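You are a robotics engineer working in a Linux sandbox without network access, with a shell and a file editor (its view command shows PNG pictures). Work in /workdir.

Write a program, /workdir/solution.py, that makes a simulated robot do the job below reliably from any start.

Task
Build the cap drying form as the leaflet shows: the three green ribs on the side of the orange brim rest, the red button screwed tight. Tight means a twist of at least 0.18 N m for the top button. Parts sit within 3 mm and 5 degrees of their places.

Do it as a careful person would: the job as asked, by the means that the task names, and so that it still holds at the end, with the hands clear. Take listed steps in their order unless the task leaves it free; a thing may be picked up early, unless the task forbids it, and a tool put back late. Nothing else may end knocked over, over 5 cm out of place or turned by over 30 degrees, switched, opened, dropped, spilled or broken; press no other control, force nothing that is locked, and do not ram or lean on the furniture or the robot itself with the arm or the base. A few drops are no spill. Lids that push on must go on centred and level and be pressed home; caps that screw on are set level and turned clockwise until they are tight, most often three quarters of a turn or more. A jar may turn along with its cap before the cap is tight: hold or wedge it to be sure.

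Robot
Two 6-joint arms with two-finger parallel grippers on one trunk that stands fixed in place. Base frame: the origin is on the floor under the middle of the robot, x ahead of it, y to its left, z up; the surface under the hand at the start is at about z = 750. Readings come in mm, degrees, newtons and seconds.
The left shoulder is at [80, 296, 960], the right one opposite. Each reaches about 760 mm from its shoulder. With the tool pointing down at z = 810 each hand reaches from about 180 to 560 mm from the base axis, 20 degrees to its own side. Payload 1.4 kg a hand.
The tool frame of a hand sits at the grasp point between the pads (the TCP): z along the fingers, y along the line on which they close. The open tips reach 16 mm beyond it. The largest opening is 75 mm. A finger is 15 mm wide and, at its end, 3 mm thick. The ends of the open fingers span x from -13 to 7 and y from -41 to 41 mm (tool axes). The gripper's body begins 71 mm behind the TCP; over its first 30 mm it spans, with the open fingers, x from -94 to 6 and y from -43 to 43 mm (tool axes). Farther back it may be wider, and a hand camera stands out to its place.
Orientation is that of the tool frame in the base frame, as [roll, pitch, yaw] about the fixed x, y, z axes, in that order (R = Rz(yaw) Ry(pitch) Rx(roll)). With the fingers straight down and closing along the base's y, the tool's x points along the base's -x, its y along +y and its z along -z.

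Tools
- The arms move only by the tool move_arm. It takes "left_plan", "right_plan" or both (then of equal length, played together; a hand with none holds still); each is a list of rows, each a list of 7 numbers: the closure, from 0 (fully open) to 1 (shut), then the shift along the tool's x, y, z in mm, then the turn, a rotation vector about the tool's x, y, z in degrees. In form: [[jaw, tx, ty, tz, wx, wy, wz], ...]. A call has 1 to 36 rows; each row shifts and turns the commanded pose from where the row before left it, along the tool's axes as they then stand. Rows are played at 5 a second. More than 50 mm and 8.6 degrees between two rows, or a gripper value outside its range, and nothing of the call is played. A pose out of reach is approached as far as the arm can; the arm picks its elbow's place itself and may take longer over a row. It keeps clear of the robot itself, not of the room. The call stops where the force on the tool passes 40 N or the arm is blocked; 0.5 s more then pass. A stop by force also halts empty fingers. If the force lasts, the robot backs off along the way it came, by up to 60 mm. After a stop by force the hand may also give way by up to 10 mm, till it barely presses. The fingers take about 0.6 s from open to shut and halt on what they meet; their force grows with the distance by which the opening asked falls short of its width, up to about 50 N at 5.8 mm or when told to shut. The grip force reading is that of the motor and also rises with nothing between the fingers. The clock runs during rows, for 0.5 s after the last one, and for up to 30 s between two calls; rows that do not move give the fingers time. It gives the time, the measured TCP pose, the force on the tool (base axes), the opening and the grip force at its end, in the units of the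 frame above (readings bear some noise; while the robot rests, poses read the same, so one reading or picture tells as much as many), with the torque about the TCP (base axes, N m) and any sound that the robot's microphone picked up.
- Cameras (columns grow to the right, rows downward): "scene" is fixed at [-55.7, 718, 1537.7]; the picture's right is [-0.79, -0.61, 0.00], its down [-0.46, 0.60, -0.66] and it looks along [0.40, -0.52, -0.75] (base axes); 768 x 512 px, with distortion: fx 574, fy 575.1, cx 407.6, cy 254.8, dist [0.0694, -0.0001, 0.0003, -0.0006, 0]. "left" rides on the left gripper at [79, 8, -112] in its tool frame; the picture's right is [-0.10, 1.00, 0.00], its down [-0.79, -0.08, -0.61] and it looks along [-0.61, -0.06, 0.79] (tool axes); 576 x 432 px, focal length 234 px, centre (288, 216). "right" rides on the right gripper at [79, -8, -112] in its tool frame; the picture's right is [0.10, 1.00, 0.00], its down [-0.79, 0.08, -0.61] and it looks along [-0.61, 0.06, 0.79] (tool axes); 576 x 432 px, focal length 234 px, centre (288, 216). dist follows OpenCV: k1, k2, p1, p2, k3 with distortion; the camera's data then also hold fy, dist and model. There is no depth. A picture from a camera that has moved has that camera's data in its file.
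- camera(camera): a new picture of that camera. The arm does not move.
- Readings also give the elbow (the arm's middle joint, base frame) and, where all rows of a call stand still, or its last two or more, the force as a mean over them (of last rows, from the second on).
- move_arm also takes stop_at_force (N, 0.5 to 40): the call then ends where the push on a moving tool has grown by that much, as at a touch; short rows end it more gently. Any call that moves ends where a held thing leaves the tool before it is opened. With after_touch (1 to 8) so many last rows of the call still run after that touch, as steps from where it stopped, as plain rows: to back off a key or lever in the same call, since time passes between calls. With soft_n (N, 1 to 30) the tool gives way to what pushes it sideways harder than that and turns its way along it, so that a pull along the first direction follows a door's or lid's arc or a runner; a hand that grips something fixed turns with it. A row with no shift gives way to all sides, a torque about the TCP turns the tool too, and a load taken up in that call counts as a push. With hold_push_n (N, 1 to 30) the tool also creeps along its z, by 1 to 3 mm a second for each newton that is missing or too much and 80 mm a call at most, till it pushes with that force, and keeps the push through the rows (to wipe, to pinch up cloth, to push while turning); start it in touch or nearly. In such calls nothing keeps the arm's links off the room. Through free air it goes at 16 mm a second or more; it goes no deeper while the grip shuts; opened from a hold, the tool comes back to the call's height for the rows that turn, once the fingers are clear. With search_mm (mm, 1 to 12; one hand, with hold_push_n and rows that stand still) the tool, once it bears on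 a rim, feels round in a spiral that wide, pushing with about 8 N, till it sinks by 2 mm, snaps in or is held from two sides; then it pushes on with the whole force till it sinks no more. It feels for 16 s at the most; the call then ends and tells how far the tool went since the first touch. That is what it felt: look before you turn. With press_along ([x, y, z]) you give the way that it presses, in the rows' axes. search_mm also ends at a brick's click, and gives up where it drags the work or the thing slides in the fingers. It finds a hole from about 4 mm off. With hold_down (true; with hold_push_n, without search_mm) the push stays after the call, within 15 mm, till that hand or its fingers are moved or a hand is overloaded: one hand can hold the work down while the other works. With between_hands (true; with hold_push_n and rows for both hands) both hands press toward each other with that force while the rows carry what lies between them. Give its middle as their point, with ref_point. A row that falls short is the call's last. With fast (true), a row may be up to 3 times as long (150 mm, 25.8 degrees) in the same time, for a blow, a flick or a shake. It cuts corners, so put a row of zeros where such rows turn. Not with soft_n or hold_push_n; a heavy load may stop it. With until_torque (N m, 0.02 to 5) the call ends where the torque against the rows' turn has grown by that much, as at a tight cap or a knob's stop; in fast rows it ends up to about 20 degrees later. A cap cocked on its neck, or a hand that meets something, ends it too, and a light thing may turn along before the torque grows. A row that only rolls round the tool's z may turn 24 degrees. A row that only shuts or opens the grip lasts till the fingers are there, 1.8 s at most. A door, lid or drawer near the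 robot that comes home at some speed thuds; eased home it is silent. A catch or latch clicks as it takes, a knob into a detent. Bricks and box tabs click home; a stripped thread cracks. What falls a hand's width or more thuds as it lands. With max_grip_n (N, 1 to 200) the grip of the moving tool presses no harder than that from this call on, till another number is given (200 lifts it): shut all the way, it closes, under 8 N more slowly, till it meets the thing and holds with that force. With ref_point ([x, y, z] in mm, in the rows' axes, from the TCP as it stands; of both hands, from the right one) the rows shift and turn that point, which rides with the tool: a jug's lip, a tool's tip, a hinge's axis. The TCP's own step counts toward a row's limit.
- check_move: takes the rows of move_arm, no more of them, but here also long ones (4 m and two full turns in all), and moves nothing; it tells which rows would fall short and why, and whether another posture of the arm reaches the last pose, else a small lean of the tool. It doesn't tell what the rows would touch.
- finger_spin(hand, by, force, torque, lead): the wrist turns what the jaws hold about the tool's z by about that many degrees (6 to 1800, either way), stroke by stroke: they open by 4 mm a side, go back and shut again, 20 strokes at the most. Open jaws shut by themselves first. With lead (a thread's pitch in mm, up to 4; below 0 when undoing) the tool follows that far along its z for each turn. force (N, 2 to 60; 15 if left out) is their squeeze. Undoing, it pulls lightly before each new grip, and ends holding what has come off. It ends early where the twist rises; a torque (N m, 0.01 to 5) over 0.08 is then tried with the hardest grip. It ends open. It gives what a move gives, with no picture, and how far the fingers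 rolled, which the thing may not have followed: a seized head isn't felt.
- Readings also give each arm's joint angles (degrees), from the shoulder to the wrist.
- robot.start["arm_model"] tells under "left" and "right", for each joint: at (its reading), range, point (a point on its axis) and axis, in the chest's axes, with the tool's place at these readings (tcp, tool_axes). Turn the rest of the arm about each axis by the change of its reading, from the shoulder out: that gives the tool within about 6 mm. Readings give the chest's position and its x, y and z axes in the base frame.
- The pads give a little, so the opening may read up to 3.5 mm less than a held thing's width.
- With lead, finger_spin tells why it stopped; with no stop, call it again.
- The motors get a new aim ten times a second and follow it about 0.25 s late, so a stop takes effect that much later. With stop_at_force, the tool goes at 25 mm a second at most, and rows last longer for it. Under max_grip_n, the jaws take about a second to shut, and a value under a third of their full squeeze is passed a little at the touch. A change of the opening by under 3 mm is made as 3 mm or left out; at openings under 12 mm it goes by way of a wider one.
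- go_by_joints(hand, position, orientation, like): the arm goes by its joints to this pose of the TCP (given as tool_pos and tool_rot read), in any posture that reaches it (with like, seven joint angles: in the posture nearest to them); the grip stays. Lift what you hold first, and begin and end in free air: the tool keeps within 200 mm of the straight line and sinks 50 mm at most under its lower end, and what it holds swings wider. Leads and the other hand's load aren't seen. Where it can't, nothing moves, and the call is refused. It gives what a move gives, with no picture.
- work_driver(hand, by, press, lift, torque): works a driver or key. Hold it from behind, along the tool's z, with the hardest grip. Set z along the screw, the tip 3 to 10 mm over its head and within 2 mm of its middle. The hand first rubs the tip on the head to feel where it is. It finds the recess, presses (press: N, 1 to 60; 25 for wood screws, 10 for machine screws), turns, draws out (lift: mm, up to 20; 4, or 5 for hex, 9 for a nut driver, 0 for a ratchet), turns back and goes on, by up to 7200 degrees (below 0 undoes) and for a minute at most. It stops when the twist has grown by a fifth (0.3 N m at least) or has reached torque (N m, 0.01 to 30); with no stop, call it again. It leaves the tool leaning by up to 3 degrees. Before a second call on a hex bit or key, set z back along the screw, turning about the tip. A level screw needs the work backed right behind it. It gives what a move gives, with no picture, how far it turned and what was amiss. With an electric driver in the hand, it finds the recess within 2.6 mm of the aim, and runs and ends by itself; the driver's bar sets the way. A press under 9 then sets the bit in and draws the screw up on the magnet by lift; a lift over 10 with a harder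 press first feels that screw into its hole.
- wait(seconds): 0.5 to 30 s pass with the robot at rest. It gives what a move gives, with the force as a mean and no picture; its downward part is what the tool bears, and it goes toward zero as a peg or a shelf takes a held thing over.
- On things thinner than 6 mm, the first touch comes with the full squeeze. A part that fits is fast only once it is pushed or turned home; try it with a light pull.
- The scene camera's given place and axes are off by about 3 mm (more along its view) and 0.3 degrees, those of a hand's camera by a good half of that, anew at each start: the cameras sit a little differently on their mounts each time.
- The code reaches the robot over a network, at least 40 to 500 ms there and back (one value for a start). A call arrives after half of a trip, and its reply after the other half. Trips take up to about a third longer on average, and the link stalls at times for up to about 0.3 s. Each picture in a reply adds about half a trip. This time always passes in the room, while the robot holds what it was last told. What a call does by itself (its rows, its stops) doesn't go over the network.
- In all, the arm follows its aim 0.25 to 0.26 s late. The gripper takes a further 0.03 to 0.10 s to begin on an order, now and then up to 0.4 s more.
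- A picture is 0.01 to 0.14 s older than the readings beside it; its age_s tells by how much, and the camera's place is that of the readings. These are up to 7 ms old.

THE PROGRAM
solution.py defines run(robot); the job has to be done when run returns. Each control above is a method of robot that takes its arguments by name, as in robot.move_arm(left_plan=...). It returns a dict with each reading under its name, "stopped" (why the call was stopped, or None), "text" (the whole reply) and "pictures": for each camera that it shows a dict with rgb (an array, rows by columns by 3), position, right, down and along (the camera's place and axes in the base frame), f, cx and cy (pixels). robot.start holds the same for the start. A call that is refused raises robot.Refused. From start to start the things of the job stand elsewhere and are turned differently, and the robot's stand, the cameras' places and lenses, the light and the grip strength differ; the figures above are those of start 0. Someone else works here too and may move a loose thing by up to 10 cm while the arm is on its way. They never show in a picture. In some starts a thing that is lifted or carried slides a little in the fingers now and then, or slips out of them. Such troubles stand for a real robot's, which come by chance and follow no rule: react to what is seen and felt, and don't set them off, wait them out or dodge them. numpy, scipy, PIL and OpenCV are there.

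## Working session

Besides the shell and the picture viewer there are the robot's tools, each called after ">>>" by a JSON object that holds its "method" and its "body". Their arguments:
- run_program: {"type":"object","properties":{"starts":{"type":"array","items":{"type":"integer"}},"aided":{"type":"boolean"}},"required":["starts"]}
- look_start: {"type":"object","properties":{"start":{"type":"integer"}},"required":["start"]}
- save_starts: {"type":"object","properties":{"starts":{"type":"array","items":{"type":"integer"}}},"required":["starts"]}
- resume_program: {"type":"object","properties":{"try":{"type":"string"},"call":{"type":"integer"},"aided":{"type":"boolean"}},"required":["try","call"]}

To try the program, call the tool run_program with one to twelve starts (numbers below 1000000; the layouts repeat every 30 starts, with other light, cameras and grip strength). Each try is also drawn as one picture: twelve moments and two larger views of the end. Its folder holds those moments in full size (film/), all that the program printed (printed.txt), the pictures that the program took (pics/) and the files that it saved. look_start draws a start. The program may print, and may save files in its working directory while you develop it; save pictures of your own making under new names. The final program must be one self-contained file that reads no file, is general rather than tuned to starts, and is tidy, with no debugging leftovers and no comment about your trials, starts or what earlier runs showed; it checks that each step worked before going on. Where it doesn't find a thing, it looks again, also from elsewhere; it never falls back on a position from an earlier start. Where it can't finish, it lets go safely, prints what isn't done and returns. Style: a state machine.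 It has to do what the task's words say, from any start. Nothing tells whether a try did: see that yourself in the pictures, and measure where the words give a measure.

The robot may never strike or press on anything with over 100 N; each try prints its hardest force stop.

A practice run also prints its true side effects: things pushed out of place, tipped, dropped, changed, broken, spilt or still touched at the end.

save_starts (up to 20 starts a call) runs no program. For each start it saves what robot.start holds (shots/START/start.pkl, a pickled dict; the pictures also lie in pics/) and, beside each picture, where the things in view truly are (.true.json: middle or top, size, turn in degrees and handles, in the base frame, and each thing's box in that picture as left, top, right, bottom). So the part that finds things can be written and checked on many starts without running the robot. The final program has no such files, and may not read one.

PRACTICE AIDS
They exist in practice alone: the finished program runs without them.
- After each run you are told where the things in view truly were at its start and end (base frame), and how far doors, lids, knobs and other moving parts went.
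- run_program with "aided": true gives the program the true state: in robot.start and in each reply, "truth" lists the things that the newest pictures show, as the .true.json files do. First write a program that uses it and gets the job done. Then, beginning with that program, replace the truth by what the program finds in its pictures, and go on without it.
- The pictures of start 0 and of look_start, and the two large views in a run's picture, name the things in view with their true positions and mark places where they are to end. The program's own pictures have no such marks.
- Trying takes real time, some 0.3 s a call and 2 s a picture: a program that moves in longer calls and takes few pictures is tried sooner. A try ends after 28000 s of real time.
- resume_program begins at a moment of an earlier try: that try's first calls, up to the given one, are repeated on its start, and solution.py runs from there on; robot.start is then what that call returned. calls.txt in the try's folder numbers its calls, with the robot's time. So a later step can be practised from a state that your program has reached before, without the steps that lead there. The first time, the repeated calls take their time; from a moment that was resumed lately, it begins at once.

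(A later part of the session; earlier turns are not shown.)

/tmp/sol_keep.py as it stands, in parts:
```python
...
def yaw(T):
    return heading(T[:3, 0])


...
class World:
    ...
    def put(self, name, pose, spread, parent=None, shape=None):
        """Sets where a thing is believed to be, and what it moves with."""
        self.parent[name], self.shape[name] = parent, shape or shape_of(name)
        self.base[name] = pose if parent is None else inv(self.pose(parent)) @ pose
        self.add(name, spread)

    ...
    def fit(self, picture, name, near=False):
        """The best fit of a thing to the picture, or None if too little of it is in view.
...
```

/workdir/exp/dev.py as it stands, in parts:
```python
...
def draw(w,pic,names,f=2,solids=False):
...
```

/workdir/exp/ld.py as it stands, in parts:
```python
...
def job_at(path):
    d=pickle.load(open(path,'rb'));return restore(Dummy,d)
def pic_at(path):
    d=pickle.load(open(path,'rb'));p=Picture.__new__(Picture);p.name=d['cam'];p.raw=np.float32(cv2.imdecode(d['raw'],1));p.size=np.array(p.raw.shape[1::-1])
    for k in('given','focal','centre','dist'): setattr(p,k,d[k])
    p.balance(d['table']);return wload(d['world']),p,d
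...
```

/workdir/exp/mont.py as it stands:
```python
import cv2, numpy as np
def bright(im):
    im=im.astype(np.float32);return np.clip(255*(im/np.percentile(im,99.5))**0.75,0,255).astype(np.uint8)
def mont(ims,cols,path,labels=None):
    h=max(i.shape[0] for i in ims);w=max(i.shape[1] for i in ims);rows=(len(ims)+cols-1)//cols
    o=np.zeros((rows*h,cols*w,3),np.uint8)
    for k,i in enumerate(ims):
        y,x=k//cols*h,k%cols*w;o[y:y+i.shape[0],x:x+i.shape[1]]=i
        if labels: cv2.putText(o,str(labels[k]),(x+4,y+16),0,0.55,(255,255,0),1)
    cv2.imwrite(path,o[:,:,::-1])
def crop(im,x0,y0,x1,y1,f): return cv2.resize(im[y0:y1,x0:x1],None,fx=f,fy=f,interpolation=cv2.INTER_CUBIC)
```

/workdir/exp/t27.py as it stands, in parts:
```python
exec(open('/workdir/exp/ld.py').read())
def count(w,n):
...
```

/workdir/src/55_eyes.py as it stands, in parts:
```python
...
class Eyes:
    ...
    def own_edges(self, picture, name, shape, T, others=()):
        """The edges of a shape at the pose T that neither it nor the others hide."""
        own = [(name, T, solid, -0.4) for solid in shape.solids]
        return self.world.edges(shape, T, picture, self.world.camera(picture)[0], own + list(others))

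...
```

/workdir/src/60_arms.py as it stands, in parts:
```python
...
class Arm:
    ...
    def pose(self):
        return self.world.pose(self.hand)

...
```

```bash
cd /workdir && cat src/40_world.py
```

```text
# ---------------------------------------------------------------- the estimate of the world

MIN_EDGE_POINTS, MAX_SURPRISE = 12, 6.0
EDGE_NOISE, EDGE_BIAS, EDGE_COUNT = 0.4, 0.15, 40

# An arm's errors: six joint offsets, the wrist's sag, a shift of its base and the slack in its first gear.
ARM_SPREAD = np.array([0.7, 0.5, 0.5, 2.8, 1.6, 3.5, 0.3, 1.8, 1.8, 2.2, 0.08])
ARM_MEAN = np.array([0, 0, 0, 0, 0, 0, 0.35, 0, 0, -1.3, 0])
DRIFT_SPREAD, DRIFT_LENGTH = np.array([0.7, 0.7, 0.7, 0.22, 0.22, 0.22]), 25.0
WRIST_MASSES = [(3, 0.45, [20, 0, -50]), (4, 0.4, [0, 0, 0]), (5, 0.7, [-5, 0, -70])]


def error_terms(hand, q):
    """How the true joint angles differ from the readings for each of the arm's errors."""
    frames, terms = chain(hand, q), np.eye(6, len(ARM_SPREAD))
    forward = unit(-SIDE[hand] * q[0])
    terms[3, 6] = sum(0.00981 * mass * (apply(frames[k], centre) - frames[3][:3, 3]) @ forward
                      for k, mass, centre in WRIST_MASSES)
    terms[0, 10] = 1
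    return terms


@functools.lru_cache(maxsize=None)
def base_terms(hand):
    """How the arm's base seems shifted for each of its errors; the readings are nearly true ahead of the shoulder."""
    q = ik(hand, tool(arm_base(hand) + [340, 0, -110], 0, 0))
    terms = np.eye(3, len(ARM_SPREAD), 7)
    terms[:, :7] = -jacobian(hand, chain(hand, q))[:3] @ error_terms(hand, q)[:, :7]
    return terms


def spatial(T):
    """Maps a small local shift and turn (mm, degrees) of the frame T to a twist about the origin."""
    R, G = T[:3, :3], np.zeros((6, 6))
    G[:3, :3] = R
    G[3:, 3:] = np.radians(R)
    G[:3, 3:] = np.cross(T[:3, 3], G[3:, 3:].T).T
    return G


def visible(picture, C, points, occluders):
    shown = np.ones(len(points), bool)
    for owner, F, solid, margin in occluders:
        back = inv(F)
        eye = apply(back, C[:3, 3])
        if shown.any() and (owner != picture.name or solid.distance(eye[None])[0] > 5):
            shown[shown] = ~solid.hides(eye, apply(back, points[shown]), margin)
    return shown


Fit = collections.namedtuple('Fit', 'score surprise count state gained')


class Edges:
    """The points of a thing's edges that a camera should see."""


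class World:
    """Kalman filter over the things' poses, the arms' errors and the cameras' mounts."""

    def __init__(self, reply):
        self.block, self.x, self.P = {}, np.zeros(0), np.zeros((0, 0))
        self.parent, self.base = {}, {}
        self.joints, self.width, self.mount, self.shape = {}, {}, {}, {}
        self.add('scene', [2.5, 2.5, 5, 0.25, 0.25, 0.25])
        for hand in SIDE:
            self.add(hand + ' arm', ARM_SPREAD)
            self.x[self.block[hand + ' arm']] = ARM_MEAN
            self.add(hand + ' drift', DRIFT_SPREAD)
            self.add(hand + ' mount', [1.5, 1.5, 2.5, 0.2, 0.2, 0.2])
            self.mount[hand] = inv(read_pose(reply, hand)) @ Picture(hand, reply['pictures'][hand]).given
        self.follow(reply)

    def add(self, name, spread):
        """Starts a part of the state afresh."""
        if name not in self.block:
            n, m = len(self.x), len(spread)
            self.block[name] = slice(n, n + m)
            self.x, self.P = np.pad(self.x, (0, m)), np.pad(self.P, (0, m))
        b = self.block[name]
        self.x[b], self.P[b, :], self.P[:, b] = 0, 0, 0
        self.P[b, b] = np.diag(np.square(spread, dtype=float))

    def loosen(self, name, spread, frame=None):
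        """Adds doubt about where a thing is: in its own axes, or about the origin and in the axes of a frame."""
        A = np.eye(6) if frame is None else np.linalg.solve(spatial(self.pose(name)), spatial(frame))
        self.P[self.block[name], self.block[name]] += A @ np.diag(np.square(spread, dtype=float)) @ A.T

    def put(self, name, pose, spread, parent=None, shape=None):
        """Sets where a thing is believed to be, and what it moves with."""
        self.parent[name], self.shape[name] = parent, shape or shape_of(name)
        self.base[name] = pose if parent is None else inv(self.pose(parent)) @ pose
        self.add(name, spread)

    def rebase(self, name, parent, turn_=np.eye(4)):
        """Makes a thing move with another from now on, and keeps what is known of it. Its frame may be turned."""
        pose, G = self.pose(name) @ turn_, self.twists(name) - (0 if parent is None else self.twists(parent))
        M = np.eye(len(self.x))
        M[self.block[name]] = np.linalg.solve(spatial(pose), G)
        self.parent[name], self.base[name] = parent, pose if parent is None else inv(self.pose(parent)) @ pose
        self.x[self.block[name]], self.P = 0, M @ self.P @ M.T

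    def confine(self, name, other, pose, frame, spread):
        """Takes in that another thing holds this one at the pose, within the spread about and along a frame's axes."""
        G = np.linalg.solve(spatial(frame), self.twists(name) - self.twists(other))
        gain = np.linalg.solve(G @ self.P @ G.T + np.diag(np.square(spread)), G @ self.P).T
        self.x = self.x + gain @ to_vec(inv(frame) @ pose @ inv(self.pose(name)) @ frame)
        self.P = self.P - gain @ G @ self.P

    def twin(self):
        """A copy to try things on."""
        twin = copy.copy(self)
        vars(twin).update({key: value.copy() for key, value in vars(self).items()})
        return twin

    def forget(self, name):
        for child in [child for child in self.parent if self.parent[child] == name]:
            self.forget(child)
        self.parent.pop(name, None)

    def fade(self, block, keep, spread):
        self.x[block] *= keep
        self.P[block, :] *= keep
        self.P[:, block] *= keep
        self.P[block, block] += np.diag(np.square(spread) * (1 - keep * keep))

    def follow(self, reply, moved=None):
        """Takes in new readings after a hand has moved."""
        for hand in SIDE:
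            self.turn_joints(hand, read_joints(reply, hand), hand == moved)
            self.width[hand] = reply[hand + '_gripper_width']

    def turn_joints(self, hand, q, shaken=True):
        """The part of a hand's error that its model misses fades as it travels."""
        keep = math.exp(-np.linalg.norm(q - self.joints.get(hand, q)) / DRIFT_LENGTH)
        self.fade(self.block[hand + ' drift'], keep, DRIFT_SPREAD)
        if shaken:
            self.fade(slice(self.block[hand + ' arm'].stop - 1, self.block[hand + ' arm'].stop), 0.5, ARM_SPREAD[-1:])
        self.joints[hand] = q

    def reading_for(self, hand, T):
        """The joint readings at which the tool truly has this pose, or None."""
        asked = T
        for _ in range(3):
            q = ik(hand, asked)
            if q is None:
                return None
            asked = asked @ inv(self.true_tool(hand, q)) @ T
        return ik(hand, asked)

    def holder(self, name):
        """The hand or the loose thing that the named thing moves with in the end."""
        return name if self.parent.get(name) is None else self.holder(self.parent[name])

    def true_chain(self, hand, q):
        errors = self.x[self.block[hand + ' arm']]
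        shift = tr(base_terms(hand) @ errors)
        return [shift @ F for F in chain(hand, q + error_terms(hand, q) @ errors)]

    def true_tool(self, hand, q):
        return self.true_chain(hand, q)[-1] @ from_vec(self.x[self.block[hand + ' drift']])

    def pose(self, name):
        if name in SIDE:
            return self.true_tool(name, self.joints[name])
        T = self.base[name] @ from_vec(self.x[self.block[name]])
        return T if self.parent[name] is None else self.pose(self.parent[name]) @ T

    def twists(self, name):
        """How the named frame moves with the state."""
        if name in SIDE:
            G, frames = np.zeros((6, len(self.x))), self.true_chain(name, self.joints[name])
            axes = np.radians(joint_axes(name, frames))
            per_joint = np.c_[np.cross([F[:3, 3] for F in frames[:6]], axes), axes].T
            G[:, self.block[name + ' arm']] = per_joint @ error_terms(name, self.joints[name])
            G[:3, self.block[name + ' arm']] += base_terms(name)
            G[:, self.block[name + ' drift']] = spatial(frames[-1])
            return G
        G = np.zeros((6, len(self.x))) if self.parent[name] is None else self.twists(self.parent[name])
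        G[:, self.block[name]] += spatial(self.pose(name))
        return G

    def camera(self, picture):
        """The camera's pose, and how it moves with the state."""
        if picture.name in SIDE:
            b, G = self.block[picture.name + ' mount'], self.twists(picture.name)
            C = self.pose(picture.name) @ self.mount[picture.name] @ from_vec(self.x[b])
        else:
            b, G = self.block['scene'], np.zeros((6, len(self.x)))
            C = picture.given @ from_vec(self.x[b])
        G[:, b] += spatial(C)
        return C, G

    def doubt(self, name, other, frame):
        """The covariance of a thing's pose relative to another, about the origin and in the axes of a frame."""
        G = np.linalg.solve(spatial(frame), self.twists(name) - self.twists(other))
        return G @ self.P @ G.T

    def occluders(self):
        """(name, pose, solid, margin) of all that can hide something."""
        out = [('shelf', np.eye(4), SHELF, 0.0)]
        for name in self.parent:
            T = self.pose(name)
            out += [(name, T, solid, -0.4) for solid in self.shape[name].solids]
        for hand in SIDE:
            frames, T = self.true_chain(hand, self.joints[hand]), self.pose(hand)
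            out += [(hand, T @ place, solid, 1.5) for place, solid in hand_solids(hand, self.width[hand])]
            out += [(hand, frames[k], solid, 3.0) for k, solid in LINKS]
        return out

    @staticmethod
    def edges(shape, T, picture, C, occluders):
        """The edge points of a shape at the pose T that the camera at C should see."""
        sight = normalised(apply(inv(T), C[:3, 3]) - shape.points)
        first, second = (shape.first * sight).sum(1), (shape.second * sight).sum(1)
        outline = (first > 0) != (second > 0)
        pick = np.flatnonzero(outline | (shape.sharp & (first > 0) & (second > 0)))
        local = inv(C) @ T
        X = apply(local, shape.points[pick])
        pixel = picture.project(X)
        tangent = picture.project(X + 0.1 * shape.along[pick] @ local[:3, :3].T) - pixel
        span = np.linalg.norm(tangent, axis=1) * 10 * shape.length[pick]
        keep = (X[:, 2] > 25) & picture.inside(pixel) & (np.diff(np.floor(np.cumsum(span) / 2.5), prepend=0) > 0)
        pick, X, pixel, tangent = pick[keep], X[keep], pixel[keep], tangent[keep]
        world = apply(C, X)
        shown = visible(picture, C, world, occluders)
        edges = Edges()
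        pick, X, edges.pixel, edges.world = pick[shown], X[shown], pixel[shown], world[shown]
        normal = normalised(tangent[shown][:, ::-1] * [1, -1])
        rim = np.where((np.abs(shape.first[pick, 2]) < 0.5)[:, None], shape.first[pick], shape.second[pick])
        outward = np.where(shape.hole[pick, None], rim, shape.first[pick] + shape.second[pick])
        bulge = picture.project(X + 0.1 * outward @ local[:3, :3].T) - edges.pixel
        edges.normal = normal * np.where((bulge * normal).sum(1) < 0, -1, 1)[:, None]
        edges.index, edges.paint, edges.bounding = pick, shape.paint[pick], (outline | shape.hole)[pick]
        flow = np.stack([np.c_[np.tile(axis, (len(X), 1)), -(X[:, :2] @ axis) / X[:, 2]] / X[:, 2:] @ C[:3, :3].T
                         for axis in np.diag(picture.focal)], 1)
        edges.flow = np.dstack([flow, np.cross(edges.world[:, None], flow)])
        edges.jacobian = np.einsum('ij,ijk->ik', edges.normal, edges.flow)
        return edges

    def view(self, picture, name):
        """The thing's edges in the picture, and how it moves relative to the camera with the state."""
        C, camera = self.camera(picture)
        return self.edges(self.shape[name], self.pose(name), picture, C, self.occluders()), self.twists(name) - camera

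    def starts(self, picture, edges, G):
        """Likely displacements of the edge points, from a coarse search as wide as the estimate's doubt."""
        values, vectors = np.linalg.eigh(G @ self.P @ G.T)
        modes = edges.flow @ (vectors * np.sqrt(values.clip(0)))
        doubt = np.sqrt((modes ** 2).sum(-1)).max()
        if doubt < 1.2:
            return [np.zeros(2)], doubt
        u, sizes, _ = np.linalg.svd((modes - modes.mean(0)).reshape(-1, 6), full_matrices=False)
        warps = [np.zeros_like(edges.pixel)]
        for mode in (u * sizes).T[:2].reshape(2, -1, 2):
            size = np.sqrt((mode ** 2).sum(1).mean())
            if size > 1.2:
                warps = [warp + share * mode for warp in warps
                         for share in ((0, -0.8, 0.8, -1.7, 1.7) if size > 3 else (0, -1.3, 1.3))]
        reach = 2 * math.ceil(min(3 * np.sqrt((modes.mean(0) ** 2).sum(-1)).max() + 1, 44) / 2)
        return picture.best_shifts(edges, reach, warps, 3), doubt

    def refine(self, picture, name, edges, G, shift, spreads):
        """Fits the edges from one start, changing nothing."""
        start = self.x.copy()
        for spread in spreads:
            offset, quality = picture.measure(edges, shift, spread)
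            J = np.c_[edges.jacobian, edges.bounding]
            target = offset + edges.jacobian @ G @ (self.x - start)
            miss = offset - (edges.normal * shift).sum(1)
            PG = self.P @ G.T
            prior = np.pad(G @ PG, (0, 1))
            prior[6, 6] = EDGE_BIAS ** 2
            for scale in (spread, 0.5 * spread, 0.4 * spread):
                weight = quality / (1 + (miss / scale) ** 2) ** 2
                weight = weight / EDGE_NOISE ** 2 / (1 + weight.sum() / EDGE_COUNT)
                H = J.T @ (weight[:, None] * J)
                gain = np.linalg.solve(np.eye(7) + H @ prior, np.c_[H, J.T @ (weight * target)])
                miss = target - J @ prior @ gain[:, 7]
            score = float((np.minimum(quality / 0.25, 1) * np.exp(-0.5 * (miss / 0.7) ** 2)).mean())
            self.x = start + PG @ gain[:6, 7]
            (edges, G), shift = self.view(picture, name), np.zeros(2)
            if len(edges.index) < MIN_EDGE_POINTS:
                score = 0.0
                break
        state, self.x = self.x, start
        surprise = math.sqrt(max(gain[:6, 7] @ prior[:6, :6] @ gain[:6, 7], 0))
        return Fit(score if surprise < MAX_SURPRISE else 0.0, surprise, len(miss), state, PG @ gain[:6, :6] @ PG.T)

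    def fit(self, picture, name, near=False):
        """The best fit of a thing to the picture, or None if too little of it is in view.
        With near, it is looked for only within a few pixels."""
        edges, G = self.view(picture, name)
        if len(edges.index) < MIN_EDGE_POINTS:
            return None
        shifts, doubt = (picture.best_shifts(edges, 4, [np.zeros(2)], 1), 3) if near else self.starts(picture, edges, G)
        spreads = (3.0, 2.0, 1.5, 1.0, 1.0) if doubt > 2.5 else (1.5, 1.0, 1.0)
        fits = [self.refine(picture, name, edges, G, shift, spreads) for shift in shifts or [np.zeros(2)]]
        return max(fits, key=lambda fit: fit.score - 0.005 * fit.surprise ** 2)

    def foresee(self, picture, names):
        """Lessens the doubt as much as good fits of these things to such a picture would."""
        (C, camera), occluders = self.camera(picture), self.occluders()
        for name in names:
            edges = self.edges(self.shape[name], self.pose(name), picture, C, occluders)
            if len(edges.index) >= 2 * MIN_EDGE_POINTS:
                G, J = self.twists(name) - camera, np.c_[edges.jacobian, edges.bounding]
                PG, H = self.P @ G.T, J.T @ J / EDGE_NOISE ** 2 / (2 + len(J) / EDGE_COUNT)
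                prior = np.pad(G @ PG, (0, 1))
                prior[6, 6] = EDGE_BIAS ** 2
                self.P = self.P - PG @ np.linalg.solve(np.eye(7) + H @ prior, H)[:6, :6] @ PG.T

    def accept(self, fit):
        self.x, self.P = fit.state, self.P - (fit.gained + fit.gained.T) / 2
```

```bash
cd /workdir && cat src/55_eyes.py && cat exp/ld.py && cat exp/tail.py && cat build.sh
```

```text
# ---------------------------------------------------------------- looking and finding

FAIR_FIT, GOOD_FIT, SURE_FIT = 0.42, 0.5, 0.68
DULL_PAINTS = ('slate', 'black', 'white')
WORK_AREA = np.array([[150, -450], [820, 760]])
TABLE_POINTS = at_height(grid(420, 20) * [0.45, 1] + [440, 130], TABLE_Z)
SQUARE_TURNS = np.arange(0, 90, 3)
PERIOD = {'foot': 90, 'sleeve': 0, 'collar': 0, 'disc': 0, 'button': 0, 'plate': 90}


def turns(name, step):
    """Turns about a thing's z that give all the ways in which it can look different."""
    return [rz(angle) for angle in np.arange(0, PERIOD.get(kind(name), 360) or 1, step)]


def resting_poses(name, anyhow):
    """Poses in which a thing may lie at the origin, and the doubt that goes with them: as it is laid out, or anyhow."""
    level = name in ('board', 'foot')
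    poses = [tr(0, 0, TABLE_Z if level else BOARD_Z) @ T for T in turns(name, 15 if name == 'foot' else 8)]
    if level or not anyhow:
        return poses, np.add(sideways(name, 30, 6), [0, 0, 1, 0.25, 0.25, 0])
    poses = [tr(0, 0, -4) @ T for T in poses]
    if not PERIOD.get(name, 360):
        radius, _, height = shape_of(name).points.max(0)
        poses += [tr(0, 0, BOARD_Z) @ rz(angle) @ rx(25) for angle in range(0, 360, 45)]
        poses += [poses[0] @ tr(0, 0, radius) @ rz(angle) @ rx(90) for angle in range(0, 360, 12)]
        poses += [poses[0] @ tr(0, 0, height) @ rx(180)] * (name == 'button')
    return poses, np.add(sideways(name, 30, 6), [0, 0, 5, 4, 4, 0])


def sideways(name, shift, turn_):
    """Doubt about a thing that may have slid and turned on what it rests on."""
    return [shift, shift, 0, 0, 0, turn_ if PERIOD.get(kind(name), 360) else 0]


def good(fit):
    return fit is not None and fit.score >= (GOOD_FIT if fit.surprise > 2.5 else FAIR_FIT)


def merit(fit):
    return fit.score - 0.005 * fit.surprise ** 2 if fit else 0.0


def distinct(poses, count):
    """The first few of these poses that clearly differ."""
    kept = []
    for T in poses:
        if len(kept) < count and all(np.abs(to_vec(inv(T) @ other)).max() > 7 for other in kept):
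            kept.append(T)
    return kept


class Eyes:
    def __init__(self, robot, world):
        self.robot, self.world = robot, world
        self.table_samples, self.votes = collections.defaultdict(list), {}

    def picture(self, camera, data=None):
        picture = Picture(camera, data or self.robot.camera(camera=camera)['pictures'][camera])
        samples = self.table_samples[camera]
        if sum(map(len, samples)) < 3000:
            samples.append(self.table_in(picture))
        colours = np.vstack(samples)
        picture.balance(np.median(colours if len(colours) else picture.raw.reshape(-1, 3), 0))
        return picture

    def table_in(self, picture):
        """Colours of the bare table: the bluer, middling bright part of what is seen at its level."""
        C = self.world.camera(picture)[0]
        X = apply(inv(C), TABLE_POINTS)
        pixels = picture.project(X)
        shown = (X[:, 2] > 50) & picture.inside(pixels, 30)
        shown[shown] = visible(picture, C, TABLE_POINTS[shown], self.world.occluders())
        if shown.sum() < 40:
            return np.zeros((0, 3))
        colours = picture.sample(picture.raw, pixels[shown][:, None])[:, 0]
        tones = tone(colours / 90)
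        middle = np.median(tones[:, 0])
        blueness = np.where(np.abs(tones[:, 0] - middle) < 0.5, tones[:, 2] - tones[:, 1], -9)
        return colours[blueness > np.percentile(blueness, 85) - 0.12]

    def update(self, picture, names):
        """Fits the named things to the picture. Returns the fits; None for what is hidden."""
        return [self.track(picture, name) for name in names]

    def track(self, picture, name):
        """Fits a thing to the picture, also if the camera is off or the thing has slid on the table or in the jaws."""
        world, holder = self.world, self.world.holder(name)
        fit, cause = world.fit(picture, name), None
        slid = (name, [4, 0, 4, 0, 8, 0], world.pose(holder)) if holder in SIDE else (holder, sideways(holder, 9, 4))
        for doubt in [(picture.name + ' drift', 2 * DRIFT_SPREAD)] * (holder != picture.name) + [slid]:
            if fit and (fit.score < 0.55 or fit.surprise > 3.5):
                twin = world.twin()
                twin.loosen(*doubt)
                other = twin.fit(picture, name)
                if merit(other) >= max(SURE_FIT, merit(fit) + 0.03):
                    fit, cause = other, doubt
        if cause:
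            world.loosen(*cause)
        if good(fit):
            world.accept(fit)
        elif fit and fit.count < max(0.5 * len(self.own_edges(picture, name, world.shape[name], world.pose(name)).index), 18):
            return None
        return fit

    def own_edges(self, picture, name, shape, T, others=()):
        """The edges of a shape at the pose T that neither it nor the others hide."""
        own = [(name, T, solid, -0.4) for solid in shape.solids]
        return self.world.edges(shape, T, picture, self.world.camera(picture)[0], own + list(others))

    def reconsider(self, picture, name, changes, spread):
        """Tries other poses of a thing, and keeps the best if it is clearly seen."""
        merits = []
        for change in changes:
            twin = self.world.twin()
            twin.rebase(name, twin.parent[name], change)
            twin.loosen(name, spread)
            merits.append(merit(twin.fit(picture, name)))
        best = int(np.argmax(merits))
        if merits[best] >= (SURE_FIT if best else GOOD_FIT):
            self.world.rebase(name, self.world.parent[name], changes[best])
            self.world.loosen(name, spread)

    def tell_turn(self, picture, name):
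        """Gathers evidence on how the square part of the foot or the plate is turned. Returns whether that has
        changed the belief."""
        world, support = self.world, []
        T, others = world.pose(name), [body for body in world.occluders() if body[0] != name]
        for angle in SQUARE_TURNS:
            edges = self.own_edges(picture, name, SQUARE_PARTS[name], T @ rz(angle - yaw(T)), others)
            offset, quality = picture.measure(edges, np.zeros(2), 1.0) if len(edges.index) > 4 else np.zeros((2, 0))
            support.append((np.minimum(quality / 0.25, 1) * np.exp(-2 * offset ** 2) - 0.35).sum())
        self.votes[name] = self.votes.get(name, 0) + np.array(support)
        changes = np.array([0, 45] if name == 'plate' else range(-42, 46, 3))
        change = changes[np.interp(yaw(T) + changes, SQUARE_TURNS, self.votes[name], period=90).argmax()]
        if abs(change) > 6:
            world.rebase(name, world.parent[name], rz(change))
            world.loosen(name, sideways(name, 0.5, 1 if name == 'plate' else 4))
        return abs(change) > 6

    def seeds(self, picture, C, shape, height):
        """Places on the table where the picture shows about the right amount of the shape's paints."""
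        corners = np.vstack([solid.corners for solid in shape.solids])
        size = math.sqrt(np.ptp(corners[:, 0]) * np.ptp(corners[:, 1]))
        paints = [paint for paint in np.unique(shape.paint) if PAINTS[paint] != 'metal']
        found = []
        for pixel, area in picture.blobs(paints, 3 if size < 80 else 15):
            point = picture.on_level(C, pixel, height)
            share = area / (size * picture.focal[0] / np.linalg.norm(point - C[:3, 3])) ** 2
            if 0.06 < share < 4 and self.in_work_area(point):
                found.append((abs(math.log(share / 0.8)), point))
        return [point for _, point in sorted(found, key=lambda seed: seed[0])[:4]]

    def in_work_area(self, point):
        if not ((point[:2] > WORK_AREA[0]) & (point[:2] < WORK_AREA[1])).all():
            return False
        return 'board' not in self.world.parent or all(
            solid.distance(apply(inv(self.world.pose('board')), [point]))[0] > -10 for solid in KEEP_OUT)

    def search(self, picture, name, rests, spread, shape=None):
        """Looks for a thing anywhere in the picture, lying in one of these poses but for a shift along the table.
        Returns the fit if it is found."""
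        world, shape = self.world, shape or shape_of(name)
        world.forget(name)
        C, others = world.camera(picture)[0], world.occluders()
        middle = shape.middle
        height, shifts = apply(rests[0], middle)[2], grid(24, 3.0)

        def guesses(seeds, poses):
            found = []
            for seed, rest in itertools.product(seeds, poses):
                edges = self.own_edges(picture, name, shape, tr(*(seed - apply(rest, middle))[:2], 0) @ rest)
                if len(edges.index) >= MIN_EDGE_POINTS:
                    scores = picture.rate_shifts(edges, 0, shifts, 2.5)
                    pixel = picture.project(apply(inv(C), seed)) + shifts[scores.argmax()]
                    point = picture.on_level(C, pixel, height)
                    if picture.inside(pixel, 25) and self.in_work_area(point) and all(
                            solid.distance(apply(inv(F), [point]))[0] > 0 for _, F, solid, _ in others):
                        found.append((scores.max(), point, tr(*(point - apply(rest, middle))[:2], 0) @ rest))
            return sorted(found, key=lambda guess: -guess[0])

        seeds = self.seeds(picture, C, shape, height)
        if PAINTS[shape.paint[0]] in DULL_PAINTS:
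            pixels = grid(400, 44) + picture.centre
            points = picture.on_level(C, pixels[picture.inside(pixels, 20)], height)
            points = [point for point in points[visible(picture, C, points, others)] if self.in_work_area(point)]
            seeds += [point for _, point, _ in guesses(points, rests[::len(rests) // 3 + 1])[:4]]
        fits = []
        for T in distinct((T for _, _, T in guesses(seeds, rests)), 6):
            world.put(name, T, spread, shape=shape)
            fit = world.fit(picture, name, near=True)
            if fit and fit.count > 0.55 * len(self.own_edges(picture, name, shape, T).index):
                fits.append((fit, T))
        world.forget(name)
        fit, T = max(fits, key=lambda entry: merit(entry[0]), default=(None, None))
        if fit is None or fit.score < SURE_FIT:
            return None
        world.put(name, T, spread, shape=shape)
        world.accept(fit)
        self.votes.pop(name, None)
        return fit

# loads src + dev tail helpers
import sys,os,json,pickle,time,glob
sys.path.insert(0,'/workdir/exp')
from mont import *
for f in sorted(glob.glob('/workdir/src/*.py')): exec(compile(open(f).read(),f,'exec'))
_t=open('/workdir/exp/tail.py').read()
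exec(_t[_t.index('def wdump'):_t.index('_update = ')]);exec(_t[_t.index('def wload'):_t.index('def watch_')])
exec(open('/workdir/exp/dev.py').read())
np.set_printoptions(precision=2,suppress=True,linewidth=200);cv2.setNumThreads(1)
class Dummy: start={}
def job_at(path):
    d=pickle.load(open(path,'rb'));return restore(Dummy,d)
def pic_at(path):
    d=pickle.load(open(path,'rb'));p=Picture.__new__(Picture);p.name=d['cam'];p.raw=np.float32(cv2.imdecode(d['raw'],1));p.size=np.array(p.raw.shape[1::-1])
    for k in('given','focal','centre','dist'): setattr(p,k,d[k])
    p.balance(d['table']);return wload(d['world']),p,d
def all_truth(s):
    out=[]
    for c in ('scene','left','right'):
        for t in json.load(open(f'/workdir/shots/{s%30}/pics/000_{c}.true.json'))['things']:
            if not any(u['name']==t['name'] and np.linalg.norm(np.subtract(u['centre'],t['centre']))<3 for u in out): out.append(t)
    return out
def moves_of(d):
    out=[]
    with open(d+'/moves.pkl','rb') as f:
        while True:
            try: out.append(pickle.load(f))
            except Exception: return out
def cutout(w,p,n,r=40,f=4,names=None):
    im=draw(w,p,names or [n],f);c=p.project(apply(inv(w.camera(p)[0])@w.pose(n),w.shape[n].points.mean(0)));x,y=np.int32(np.clip(c,r,p.size-r)*f)
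    return im[y-r*f:y+r*f,x-r*f:x+r*f]

# ======================= development tail
import os, pickle, sys, time, traceback
np.set_printoptions(precision=2, suppress=True, linewidth=200)
cv2.setNumThreads(1)
class Proxy:
    def __init__(s, robot, n=0): s._r, s.n, s.clock, s.start, s.Refused, s.truth = robot, n, 0, robot.start, robot.Refused, None
    def __getattr__(s, k):
        f = getattr(s._r, k)
        def g(**a):
            try: r = f(**a)
            except s.Refused as e: log('REFUSED', k, e); raise
            s.n += 1; s.clock = r.get('clock', s.clock); s.truth = r.get('truth', s.truth)
            t = r['text']
            if k not in ('camera', 'move_arm') or r.get('stopped') or any(w in t for w in ('sound', 'heard', 'thud', 'click', 'crack', 'reach')) :
                log('  TEXT', k, r.get('stopped'), ' | '.join(l for l in t.split('\n') if not l.startswith(('left_', 'right_', 'chest', 'clock')))[:400])
            return r
        return g
LOG = open('log.txt', 'w'); MOVES = open('moves.pkl', 'wb'); R = None; J = None
def log(*a): print(f'{R.n:4d} {R.clock:5.0f}', *a, file=LOG, flush=True)
def rel():
    m, w = J.move, J.world
    if not m or m.parent not in w.parent or m.name not in w.parent or np.abs(J.offset()[:2]).max() > 30: return ''
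    return f" rel{J.offset()}"
def who():
    f, out = sys._getframe(2), []
    while f and len(out) < 2:
        if f.f_code.co_name in ('g', 'run'): break
        if f.f_code.co_name not in ('guide', 'send', 'follow', 'travel_to', 'look', 'relax', '<lambda>'): out.append(f.f_code.co_name)
        f = f.f_back
    return '<'.join(out)
_send = Arm.send
def send(s, aims, **o):
    a0, q0, aims = s.aim.copy(), s.joints.copy(), list(aims)
    r = _send(s, aims, **o)
    pickle.dump(dict(n=R.n, hand=s.hand, who=who(), a0=a0, q0=q0, aims=np.array(aims), q=s.joints, stop=r, F=s.reply[s.hand + '_force'], M=s.reply[s.hand + '_torque'], held=[n for n in s.world.parent if s.world.parent[n] == s.hand], w=s.world.width[s.hand]), MOVES); MOVES.flush()
    log(f"{s.hand[0]} {who()} n{len(aims)} tcp{s.pose[:3, 3].round(0)} lag{s.aim - s.joints - s.bias} F{np.array(s.reply[s.hand + '_force'])} w{s.world.width[s.hand]}" + (f' M{s.twist}' if 'tighten' in who() else '') + rel(), r or '')
    return r
Arm.send = send
def overlay(w, pic, names):
    raw = pic.raw; im = np.clip(255 * (raw / np.percentile(raw, 99.5)) ** 0.75, 0, 255).astype(np.uint8); f = 2
    im = cv2.resize(im, None, fx=f, fy=f, interpolation=cv2.INTER_CUBIC); C = w.camera(pic)[0]; oc = w.occluders()
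    for n in names:
        if n not in w.parent: continue
        e = w.edges(w.shape[n], w.pose(n), pic, C, oc)
        if len(e.index) == 0: continue
        off, q = pic.measure(e, np.zeros(2), 1.0)
        for p, o, qq in zip(e.pixel, off, q):
            cv2.circle(im, tuple(np.int32(((p + .5) * f - .5) * 8)), 7, (0, 255, 0) if abs(o) < .8 and qq > .2 else (255, 0, 0), -1, cv2.LINE_AA, 3)
    os.makedirs('ov', exist_ok=True); cv2.imwrite(f'ov/{R.n:04d}.jpg', im[:, :, ::-1], [cv2.IMWRITE_JPEG_QUALITY, 88])
def wdump(w):
    d = {k: v for k, v in vars(w).items() if k != 'shape'}
    d['shape'] = {n: next((k for k, v in SHAPES.items() if v is sh), None) or (sh.rows.astype(np.float32), [x.corners for x in sh.solids]) for n, sh in w.shape.items()}
    return d
_update = Eyes.update
def update(s, pic, names):
    os.makedirs('w', exist_ok=True)
    pickle.dump(dict(world=wdump(s.world), names=list(names), cam=pic.name, raw=cv2.imencode('.png', np.uint8(pic.raw))[1], given=pic.given, focal=pic.focal, centre=pic.centre, dist=pic.dist,
                     table=np.median(np.vstack(s.table_samples[pic.name] + [np.full((1, 3), 90.)]), 0), truth=R.truth), open(f'w/{R.n:04d}.pkl', 'wb'))
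    fits = _update(s, pic, names); overlay(s.world, pic, names)
    log(f"see {pic.name[0]} {who()}", ' '.join(f"{n}:{f.score:.2f}/{f.surprise:.1f}/{f.count}" if f else n + ':-' for n, f in zip(names, fits)) + rel(), f"doubt {J.misfit(s.world):.2f}" if rel() else '')
    return fits
Eyes.update = update
_search = Eyes.search
def search(s, pic, name, *a, **k):
    f = _search(s, pic, name, *a, **k)
    if f: log('  found', name, f'{f.score:.2f}', s.world.pose(name)[:3, 3].round(0), round(yaw(s.world.pose(name)))); overlay(s.world, pic, list(s.world.parent))
    return f
Eyes.search = search
_fit_views = fit_views
def fit_views(views, name, T):
    r = _fit_views(views, name, T)
    if r[0] > 0.5: log('  views', len(views), f'{r[0]:.2f}', apply(r[1], [52.2, 0, 40.5]).round(0), f'nz {r[1][2, 1]:.2f}', r[2])
    return r
SKIP = ('robot', 'world', 'eyes', 'arms', 'lenses')
def plain(v): return ('Move', tuple(v)) if isinstance(v, Move) else v
def dump(job, state):
    os.makedirs('st', exist_ok=True)
    pickle.dump(dict(world=wdump(job.world), state=state, table=dict(job.eyes.table_samples), votes=job.eyes.votes, job={k: plain(v) for k, v in vars(job).items() if k not in SKIP and k not in STATES},
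                     arms={h: {k: v for k, v in vars(a).items() if k not in ('robot', 'world', 'reply')} for h, a in job.arms.items()},
                     lenses={h: {k: v for k, v in vars(p).items() if k != 'raw'} for h, p in job.lenses.items()}, reply={k: v for k, v in job.arms['left'].reply.items() if k != 'pictures'}), open(f'st/{R.n:04d}.pkl', 'wb'))
def wload(d):
    w = World.__new__(World); vars(w).update(d); w.shape = {n: SHAPES.get(k, SHAPES['board']) if isinstance(k, str) else functools.reduce(Shape.solid, k[1], Shape().extend(k[0])) for n, k in d['shape'].items()}; return w
def restore(robot, d):
    job = Job.__new__(Job); job.robot = robot; job.world = wload(d['world']); job.eyes = Eyes(robot, job.world); job.eyes.table_samples.update(d['table']); job.eyes.votes = d.get('votes', {})
    job.arms = {h: Arm(robot, job.world, h) for h in SIDE}; job.lenses = {}
    for h in SIDE:
        vars(job.arms[h]).update(d['arms'][h]); job.arms[h].reply = d['reply']; p = job.lenses[h] = Picture.__new__(Picture); vars(p).update(d['lenses'][h])
    for k, v in JOB_DEFAULTS().items(): setattr(job, k, v)
    for k, v in d['job'].items(): setattr(job, k, Move(*v[1][:9]) if isinstance(v, tuple) and v[:1] == ('Move',) else v)
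    if isinstance(job.strayed, set): job.strayed = dict.fromkeys(job.strayed)
    return job
def JOB_DEFAULTS(): return dict(seats={}, inspected=False, moves=collections.Counter())
def watch_(job, name):
    f = getattr(job, name)
    def g():
        dump(job, name); m = job.move
        log('=== STATE', name, '' if not m else f"{m.name} {m.hand} tilt{math.degrees(math.acos(-m.grasp[2, 2])):.0f} lift{m.lift:.0f} slot{m.slot} cost{m.cost:.1f}", f'cpu{time.process_time():.0f}')
        if STOP(job, name): raise SystemExit
        try: return f()
        except Trouble as e: log('TROUBLE', e); print(R.n, name + ':', e); raise
    g.__name__ = name; setattr(job, name, g)
STATES = 'begin survey take_post drag plan pick carry align insert lower release verify start_thread screw regrip tighten leave_form finish recover inspect give_up seek_rib rescue check_hold offer take_over'.split()
RESUME = None; FIRST = None
def STOP(job, name): return False
def run(robot):
    global R, J
    R = Proxy(robot, int(RESUME[-8:-4]) if RESUME else 0)
    if RESUME: d = pickle.loads(RESUME_DATA); J = restore(R, d)
    else: J = Job(R)
    for n in STATES:
        if hasattr(J, n): watch_(J, n)
    try: J.run(getattr(J, FIRST or (d['state'] if RESUME else 'begin')))
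    except SystemExit: print('stopped by dev')
    except Exception as e:
        log(traceback.format_exc()); print('EXC', repr(e)[:200])
    log('END'); print('end at call', R.n, 'clock', R.clock, f'cpu {time.process_time():.0f}')
#!/bin/bash
# build.sh final | dev [extra.py] [resume state file]
cd /workdir
cat src/*.py > solution.py
if [ "$1" != final ]; then
  cat exp/tail.py >> solution.py
  [ -n "$2" ] && [ "$2" != - ] && cat $2 >> solution.py
  [ -n "$3" ] && python3 -c "
import sys,base64,zlib
print('import base64,zlib\nRESUME=%r\nRESUME_DATA=zlib.decompress(base64.b64decode(%r))'%(sys.argv[1],base64.b64encode(zlib.compress(open(sys.argv[1],'rb').read()))))" $3 >> solution.py
fi
python3 -c "compile(open('solution.py').read(),'s','exec')" && wc -l solution.py
```

```bash
cd /workdir && ls runs/022_start42 runs/022_start42/st runs/022_start42/pics; cat runs/022_start42/log.txt | head -60
```

```text
runs/022_start42:
calls.txt
film
film.png
log.txt
moves.pkl
ov
pics
printed.txt
solution.py
st
w

runs/022_start42/pics:
294_right.json
294_right.png
298_left.json
298_left.png
304_right.json
304_right.png
308_left.json
308_left.png
310_left.json
310_left.png
312_left.json
312_left.png
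315_left.json
315_left.png
317_left.json
317_left.png
319_left.json
319_left.png
321_left.json
321_left.png

runs/022_start42/st:
0242.pkl
0243.pkl
0247.pkl
0256.pkl
0260.pkl
0262.pkl
0264.pkl
0266.pkl
0268.pkl
0270.pkl
0272.pkl
 242     0 === STATE recover green 1 left tilt10 lift0 slot7 cost7.2 cpu1
 243   692 l jaws<clear n2 tcp[265.  83. 932.] lag[ 0.01  0.24  0.08  0.11 -0.09  0.09] F[ 0.3 -0.3  0.3] w19.8 
 243   692 === STATE survey green 1 left tilt10 lift0 slot7 cost7.2 cpu1
 245   704 l travel<park n49 tcp[ 249.  431. 1049.] lag[ 0.06  0.21 -0.    0.22 -0.01  0.25] F[-0.4 -0.5 -0.2] w19.8 
 246   711 r travel<overlook n28 tcp[229.  38. 985.] lag[-0.13  0.33 -0.38 -0.13 -0.01 -0.18] F[-0.6 -2.2 -1.1] w74.9 
 247   711 see r check_things<survey board:0.80/1.9/114 
 247   711 see r check_things<survey foot:0.96/0.9/54 
 247   711 see r check_things<survey disc:0.77/0.5/26 
 247   711 see r check_things<survey button:0.99/0.4/27 
 247   711 === STATE seek_rib green 1 left tilt10 lift0 slot7 cost7.2 cpu2
 248   718 r travel<park n29 tcp[ 252. -423. 1041.] lag[ 0.16 -0.27  0.24 -0.11 -0.03  0.07] F[-0.2 -0.6 -0.5] w74.9 
 250   729 l travel<fresh_look n45 tcp[242. 142. 887.] lag[ 0.03  0.14  0.01  0.13 -0.16  0.12] F[-0.3 -0.2  0.4] w19.8 
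 251   729 see l check_things<seek_rib board:0.58/0.9/61 
 251   729 see l check_things<seek_rib foot:- 
 251   729 see l check_things<seek_rib disc:- 
 251   729 see l check_things<seek_rib button:0.58/0.2/13 
 253   743 l travel<park n46 tcp[ 249.  429. 1046.] lag[-0.03 -0.29 -0.09 -0.19  0.17 -0.29] F[ 0.2  0.6 -0.1] w19.8 
 255   752 r travel<fresh_look n37 tcp[255.  52. 900.] lag[-0.25  0.51 -0.39  0.2  -0.17 -0.23] F[-0.3 -1.5 -0.1] w74.9 
 256   752 see r check_things<seek_rib board:0.67/1.4/52 
 256   752 see r check_things<seek_rib foot:0.92/1.0/68 
 256   752 see r check_things<seek_rib disc:- 
 256   752 see r check_things<seek_rib button:- 
 256   752 === STATE survey green 1 left tilt10 lift0 slot7 cost7.2 cpu5
 256   752 === STATE plan green 1 left tilt10 lift0 slot7 cost7.2 cpu5
 256   752 TROUBLE no way to bring the green part to its place
 256   752 === STATE recover  cpu6
 256   752 === STATE survey  cpu6
 258   764 r travel<park n38 tcp[ 254. -424. 1041.] lag[ 0.3  -0.58  0.49  0.14  0.26  0.46] F[0.3 0.1 0.4] w74.9 
 259   770 l travel<overlook n24 tcp[351. 198. 985.] lag[-0.02  0.18 -0.02 -0.05 -0.02  0.14] F[ 0.6 -0.5  0.7] w19.8 
 260   770 see l check_things<survey board:0.79/0.8/71 
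 260   770 see l check_things<survey foot:0.76/0.3/88 
 260   770 see l check_things<survey disc:0.92/0.3/45 
 260   770 see l check_things<survey button:0.98/0.5/22 
 260   770 === STATE plan  cpu7
 260   770 TROUBLE no way to bring the green part to its place
 260   770 === STATE recover  cpu8
 260   770 === STATE survey  cpu8
 261   774 l travel<overlook n10 tcp[352. 197. 985.] lag[ 0.01 -0.16  0.41 -0.24  0.07 -0.2 ] F[-0.2  1.2 -0.1] w19.8 
 262   774 see l check_things<survey board:0.77/0.2/72 
 262   774 see l check_things<survey foot:0.76/0.2/83 
 262   774 see l check_things<survey disc:0.94/0.2/45 
 262   774 see l check_things<survey button:0.98/0.1/22 
 262   774 === STATE plan  cpu8
 262   774 TROUBLE no way to bring the green part to its place
 262   774 === STATE recover  cpu9
 262   774 === STATE survey  cpu9
 263   779 l travel<overlook n10 tcp[353. 198. 984.] lag[ 0.03 -0.13  0.1   0.08 -0.14  0.12] F[0.4 0.8 0.6] w19.8 
 264   779 see l check_things<survey board:0.78/0.3/72 
 264   779 see l check_things<survey foot:0.76/0.4/86 
 264   779 see l check_things<survey disc:0.96/0.3/45 
 264   779 see l check_things<survey button:0.97/0.2/22 
 264   779 === STATE plan  cpu9
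 264   779 TROUBLE no way to bring the green part to its place
 264   779 === STATE recover  cpu10
 264   779 === STATE survey  cpu10
 265   783 l travel<overlook n10 tcp[352. 197. 984.] lag[-0.07 -0.05 -0.02  0.13  0.01 -0.07] F[-0.6 -0.2 -0.3] w19.8 
 266   783 see l check_things<survey board:0.78/0.2/72 
 266   783 see l check_things<survey foot:0.78/0.1/86 
 266   783 see l check_things<survey disc:0.93/0.1/45 
 266   783 see l check_things<survey button:0.98/0.0/22 
```

```bash
cd /workdir && export OMP_NUM_THREADS=1 OPENBLAS_NUM_THREADS=1 && cat > exp/t28.py <<'EOF'
exec(open('/workdir/exp/ld.py').read())
j=job_at('runs/022_start42/st/0256.pkl');w=j.world
for n in w.parent: print(n,w.parent[n],w.pose(n)[:3,3].round(0),round(yaw(w.pose(n))))
print(j.placed,j.strayed,list(j.seats))
w0,p,d=pic_at('runs/022_start42/w/0256.pkl')
par,seat=j.seats['green 1']
w0.put('green 1',w0.pose(par)@seat,[2,2,3,3,3,3],par)
f=w0.fit(p,'green 1');print(f[:3] if f else f, len(j.eyes.own_edges(p,'green 1',w0.shape['green 1'],w0.pose('green 1')).index))
im=draw(w,p,list(w.parent),2);cv2.imwrite('v/m.png',im[:,:,::-1])
EOF
python3 exp/t28.py
```

```text
board None [410.  40. 749.] -88
brim foot [367. 261. 816.] -6
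sleeve foot [367. 260. 766.] 73
disc None [485.   2. 758.] 0
collar foot [368. 261. 838.] 13
button None [556.   0. 758.] 0
foot None [367. 261. 750.] -7
plate foot [367. 261. 854.] -6
green 2 plate [368. 261. 866.] 39
green 3 plate [368. 261. 866.] -6
yellow 1 board [399. 142. 770.] -88
yellow 2 board [268.  38. 771.] -88
yellow 3 board [313.  39. 771.] -88
yellow 4 board [358.  41. 771.] -88
yellow 5 board [403.  42. 770.] -88
green 1 plate [366. 262. 870.] -54
{'sleeve': None, 'brim': None, 'collar': None, 'plate': None, 'green 3': 0, 'green 2': 1} {'green 1': array([264.41,  83.68, 906.43])} ['green 1']
(0.7132214924013255, 2.8970669737682524, 27) 124
```

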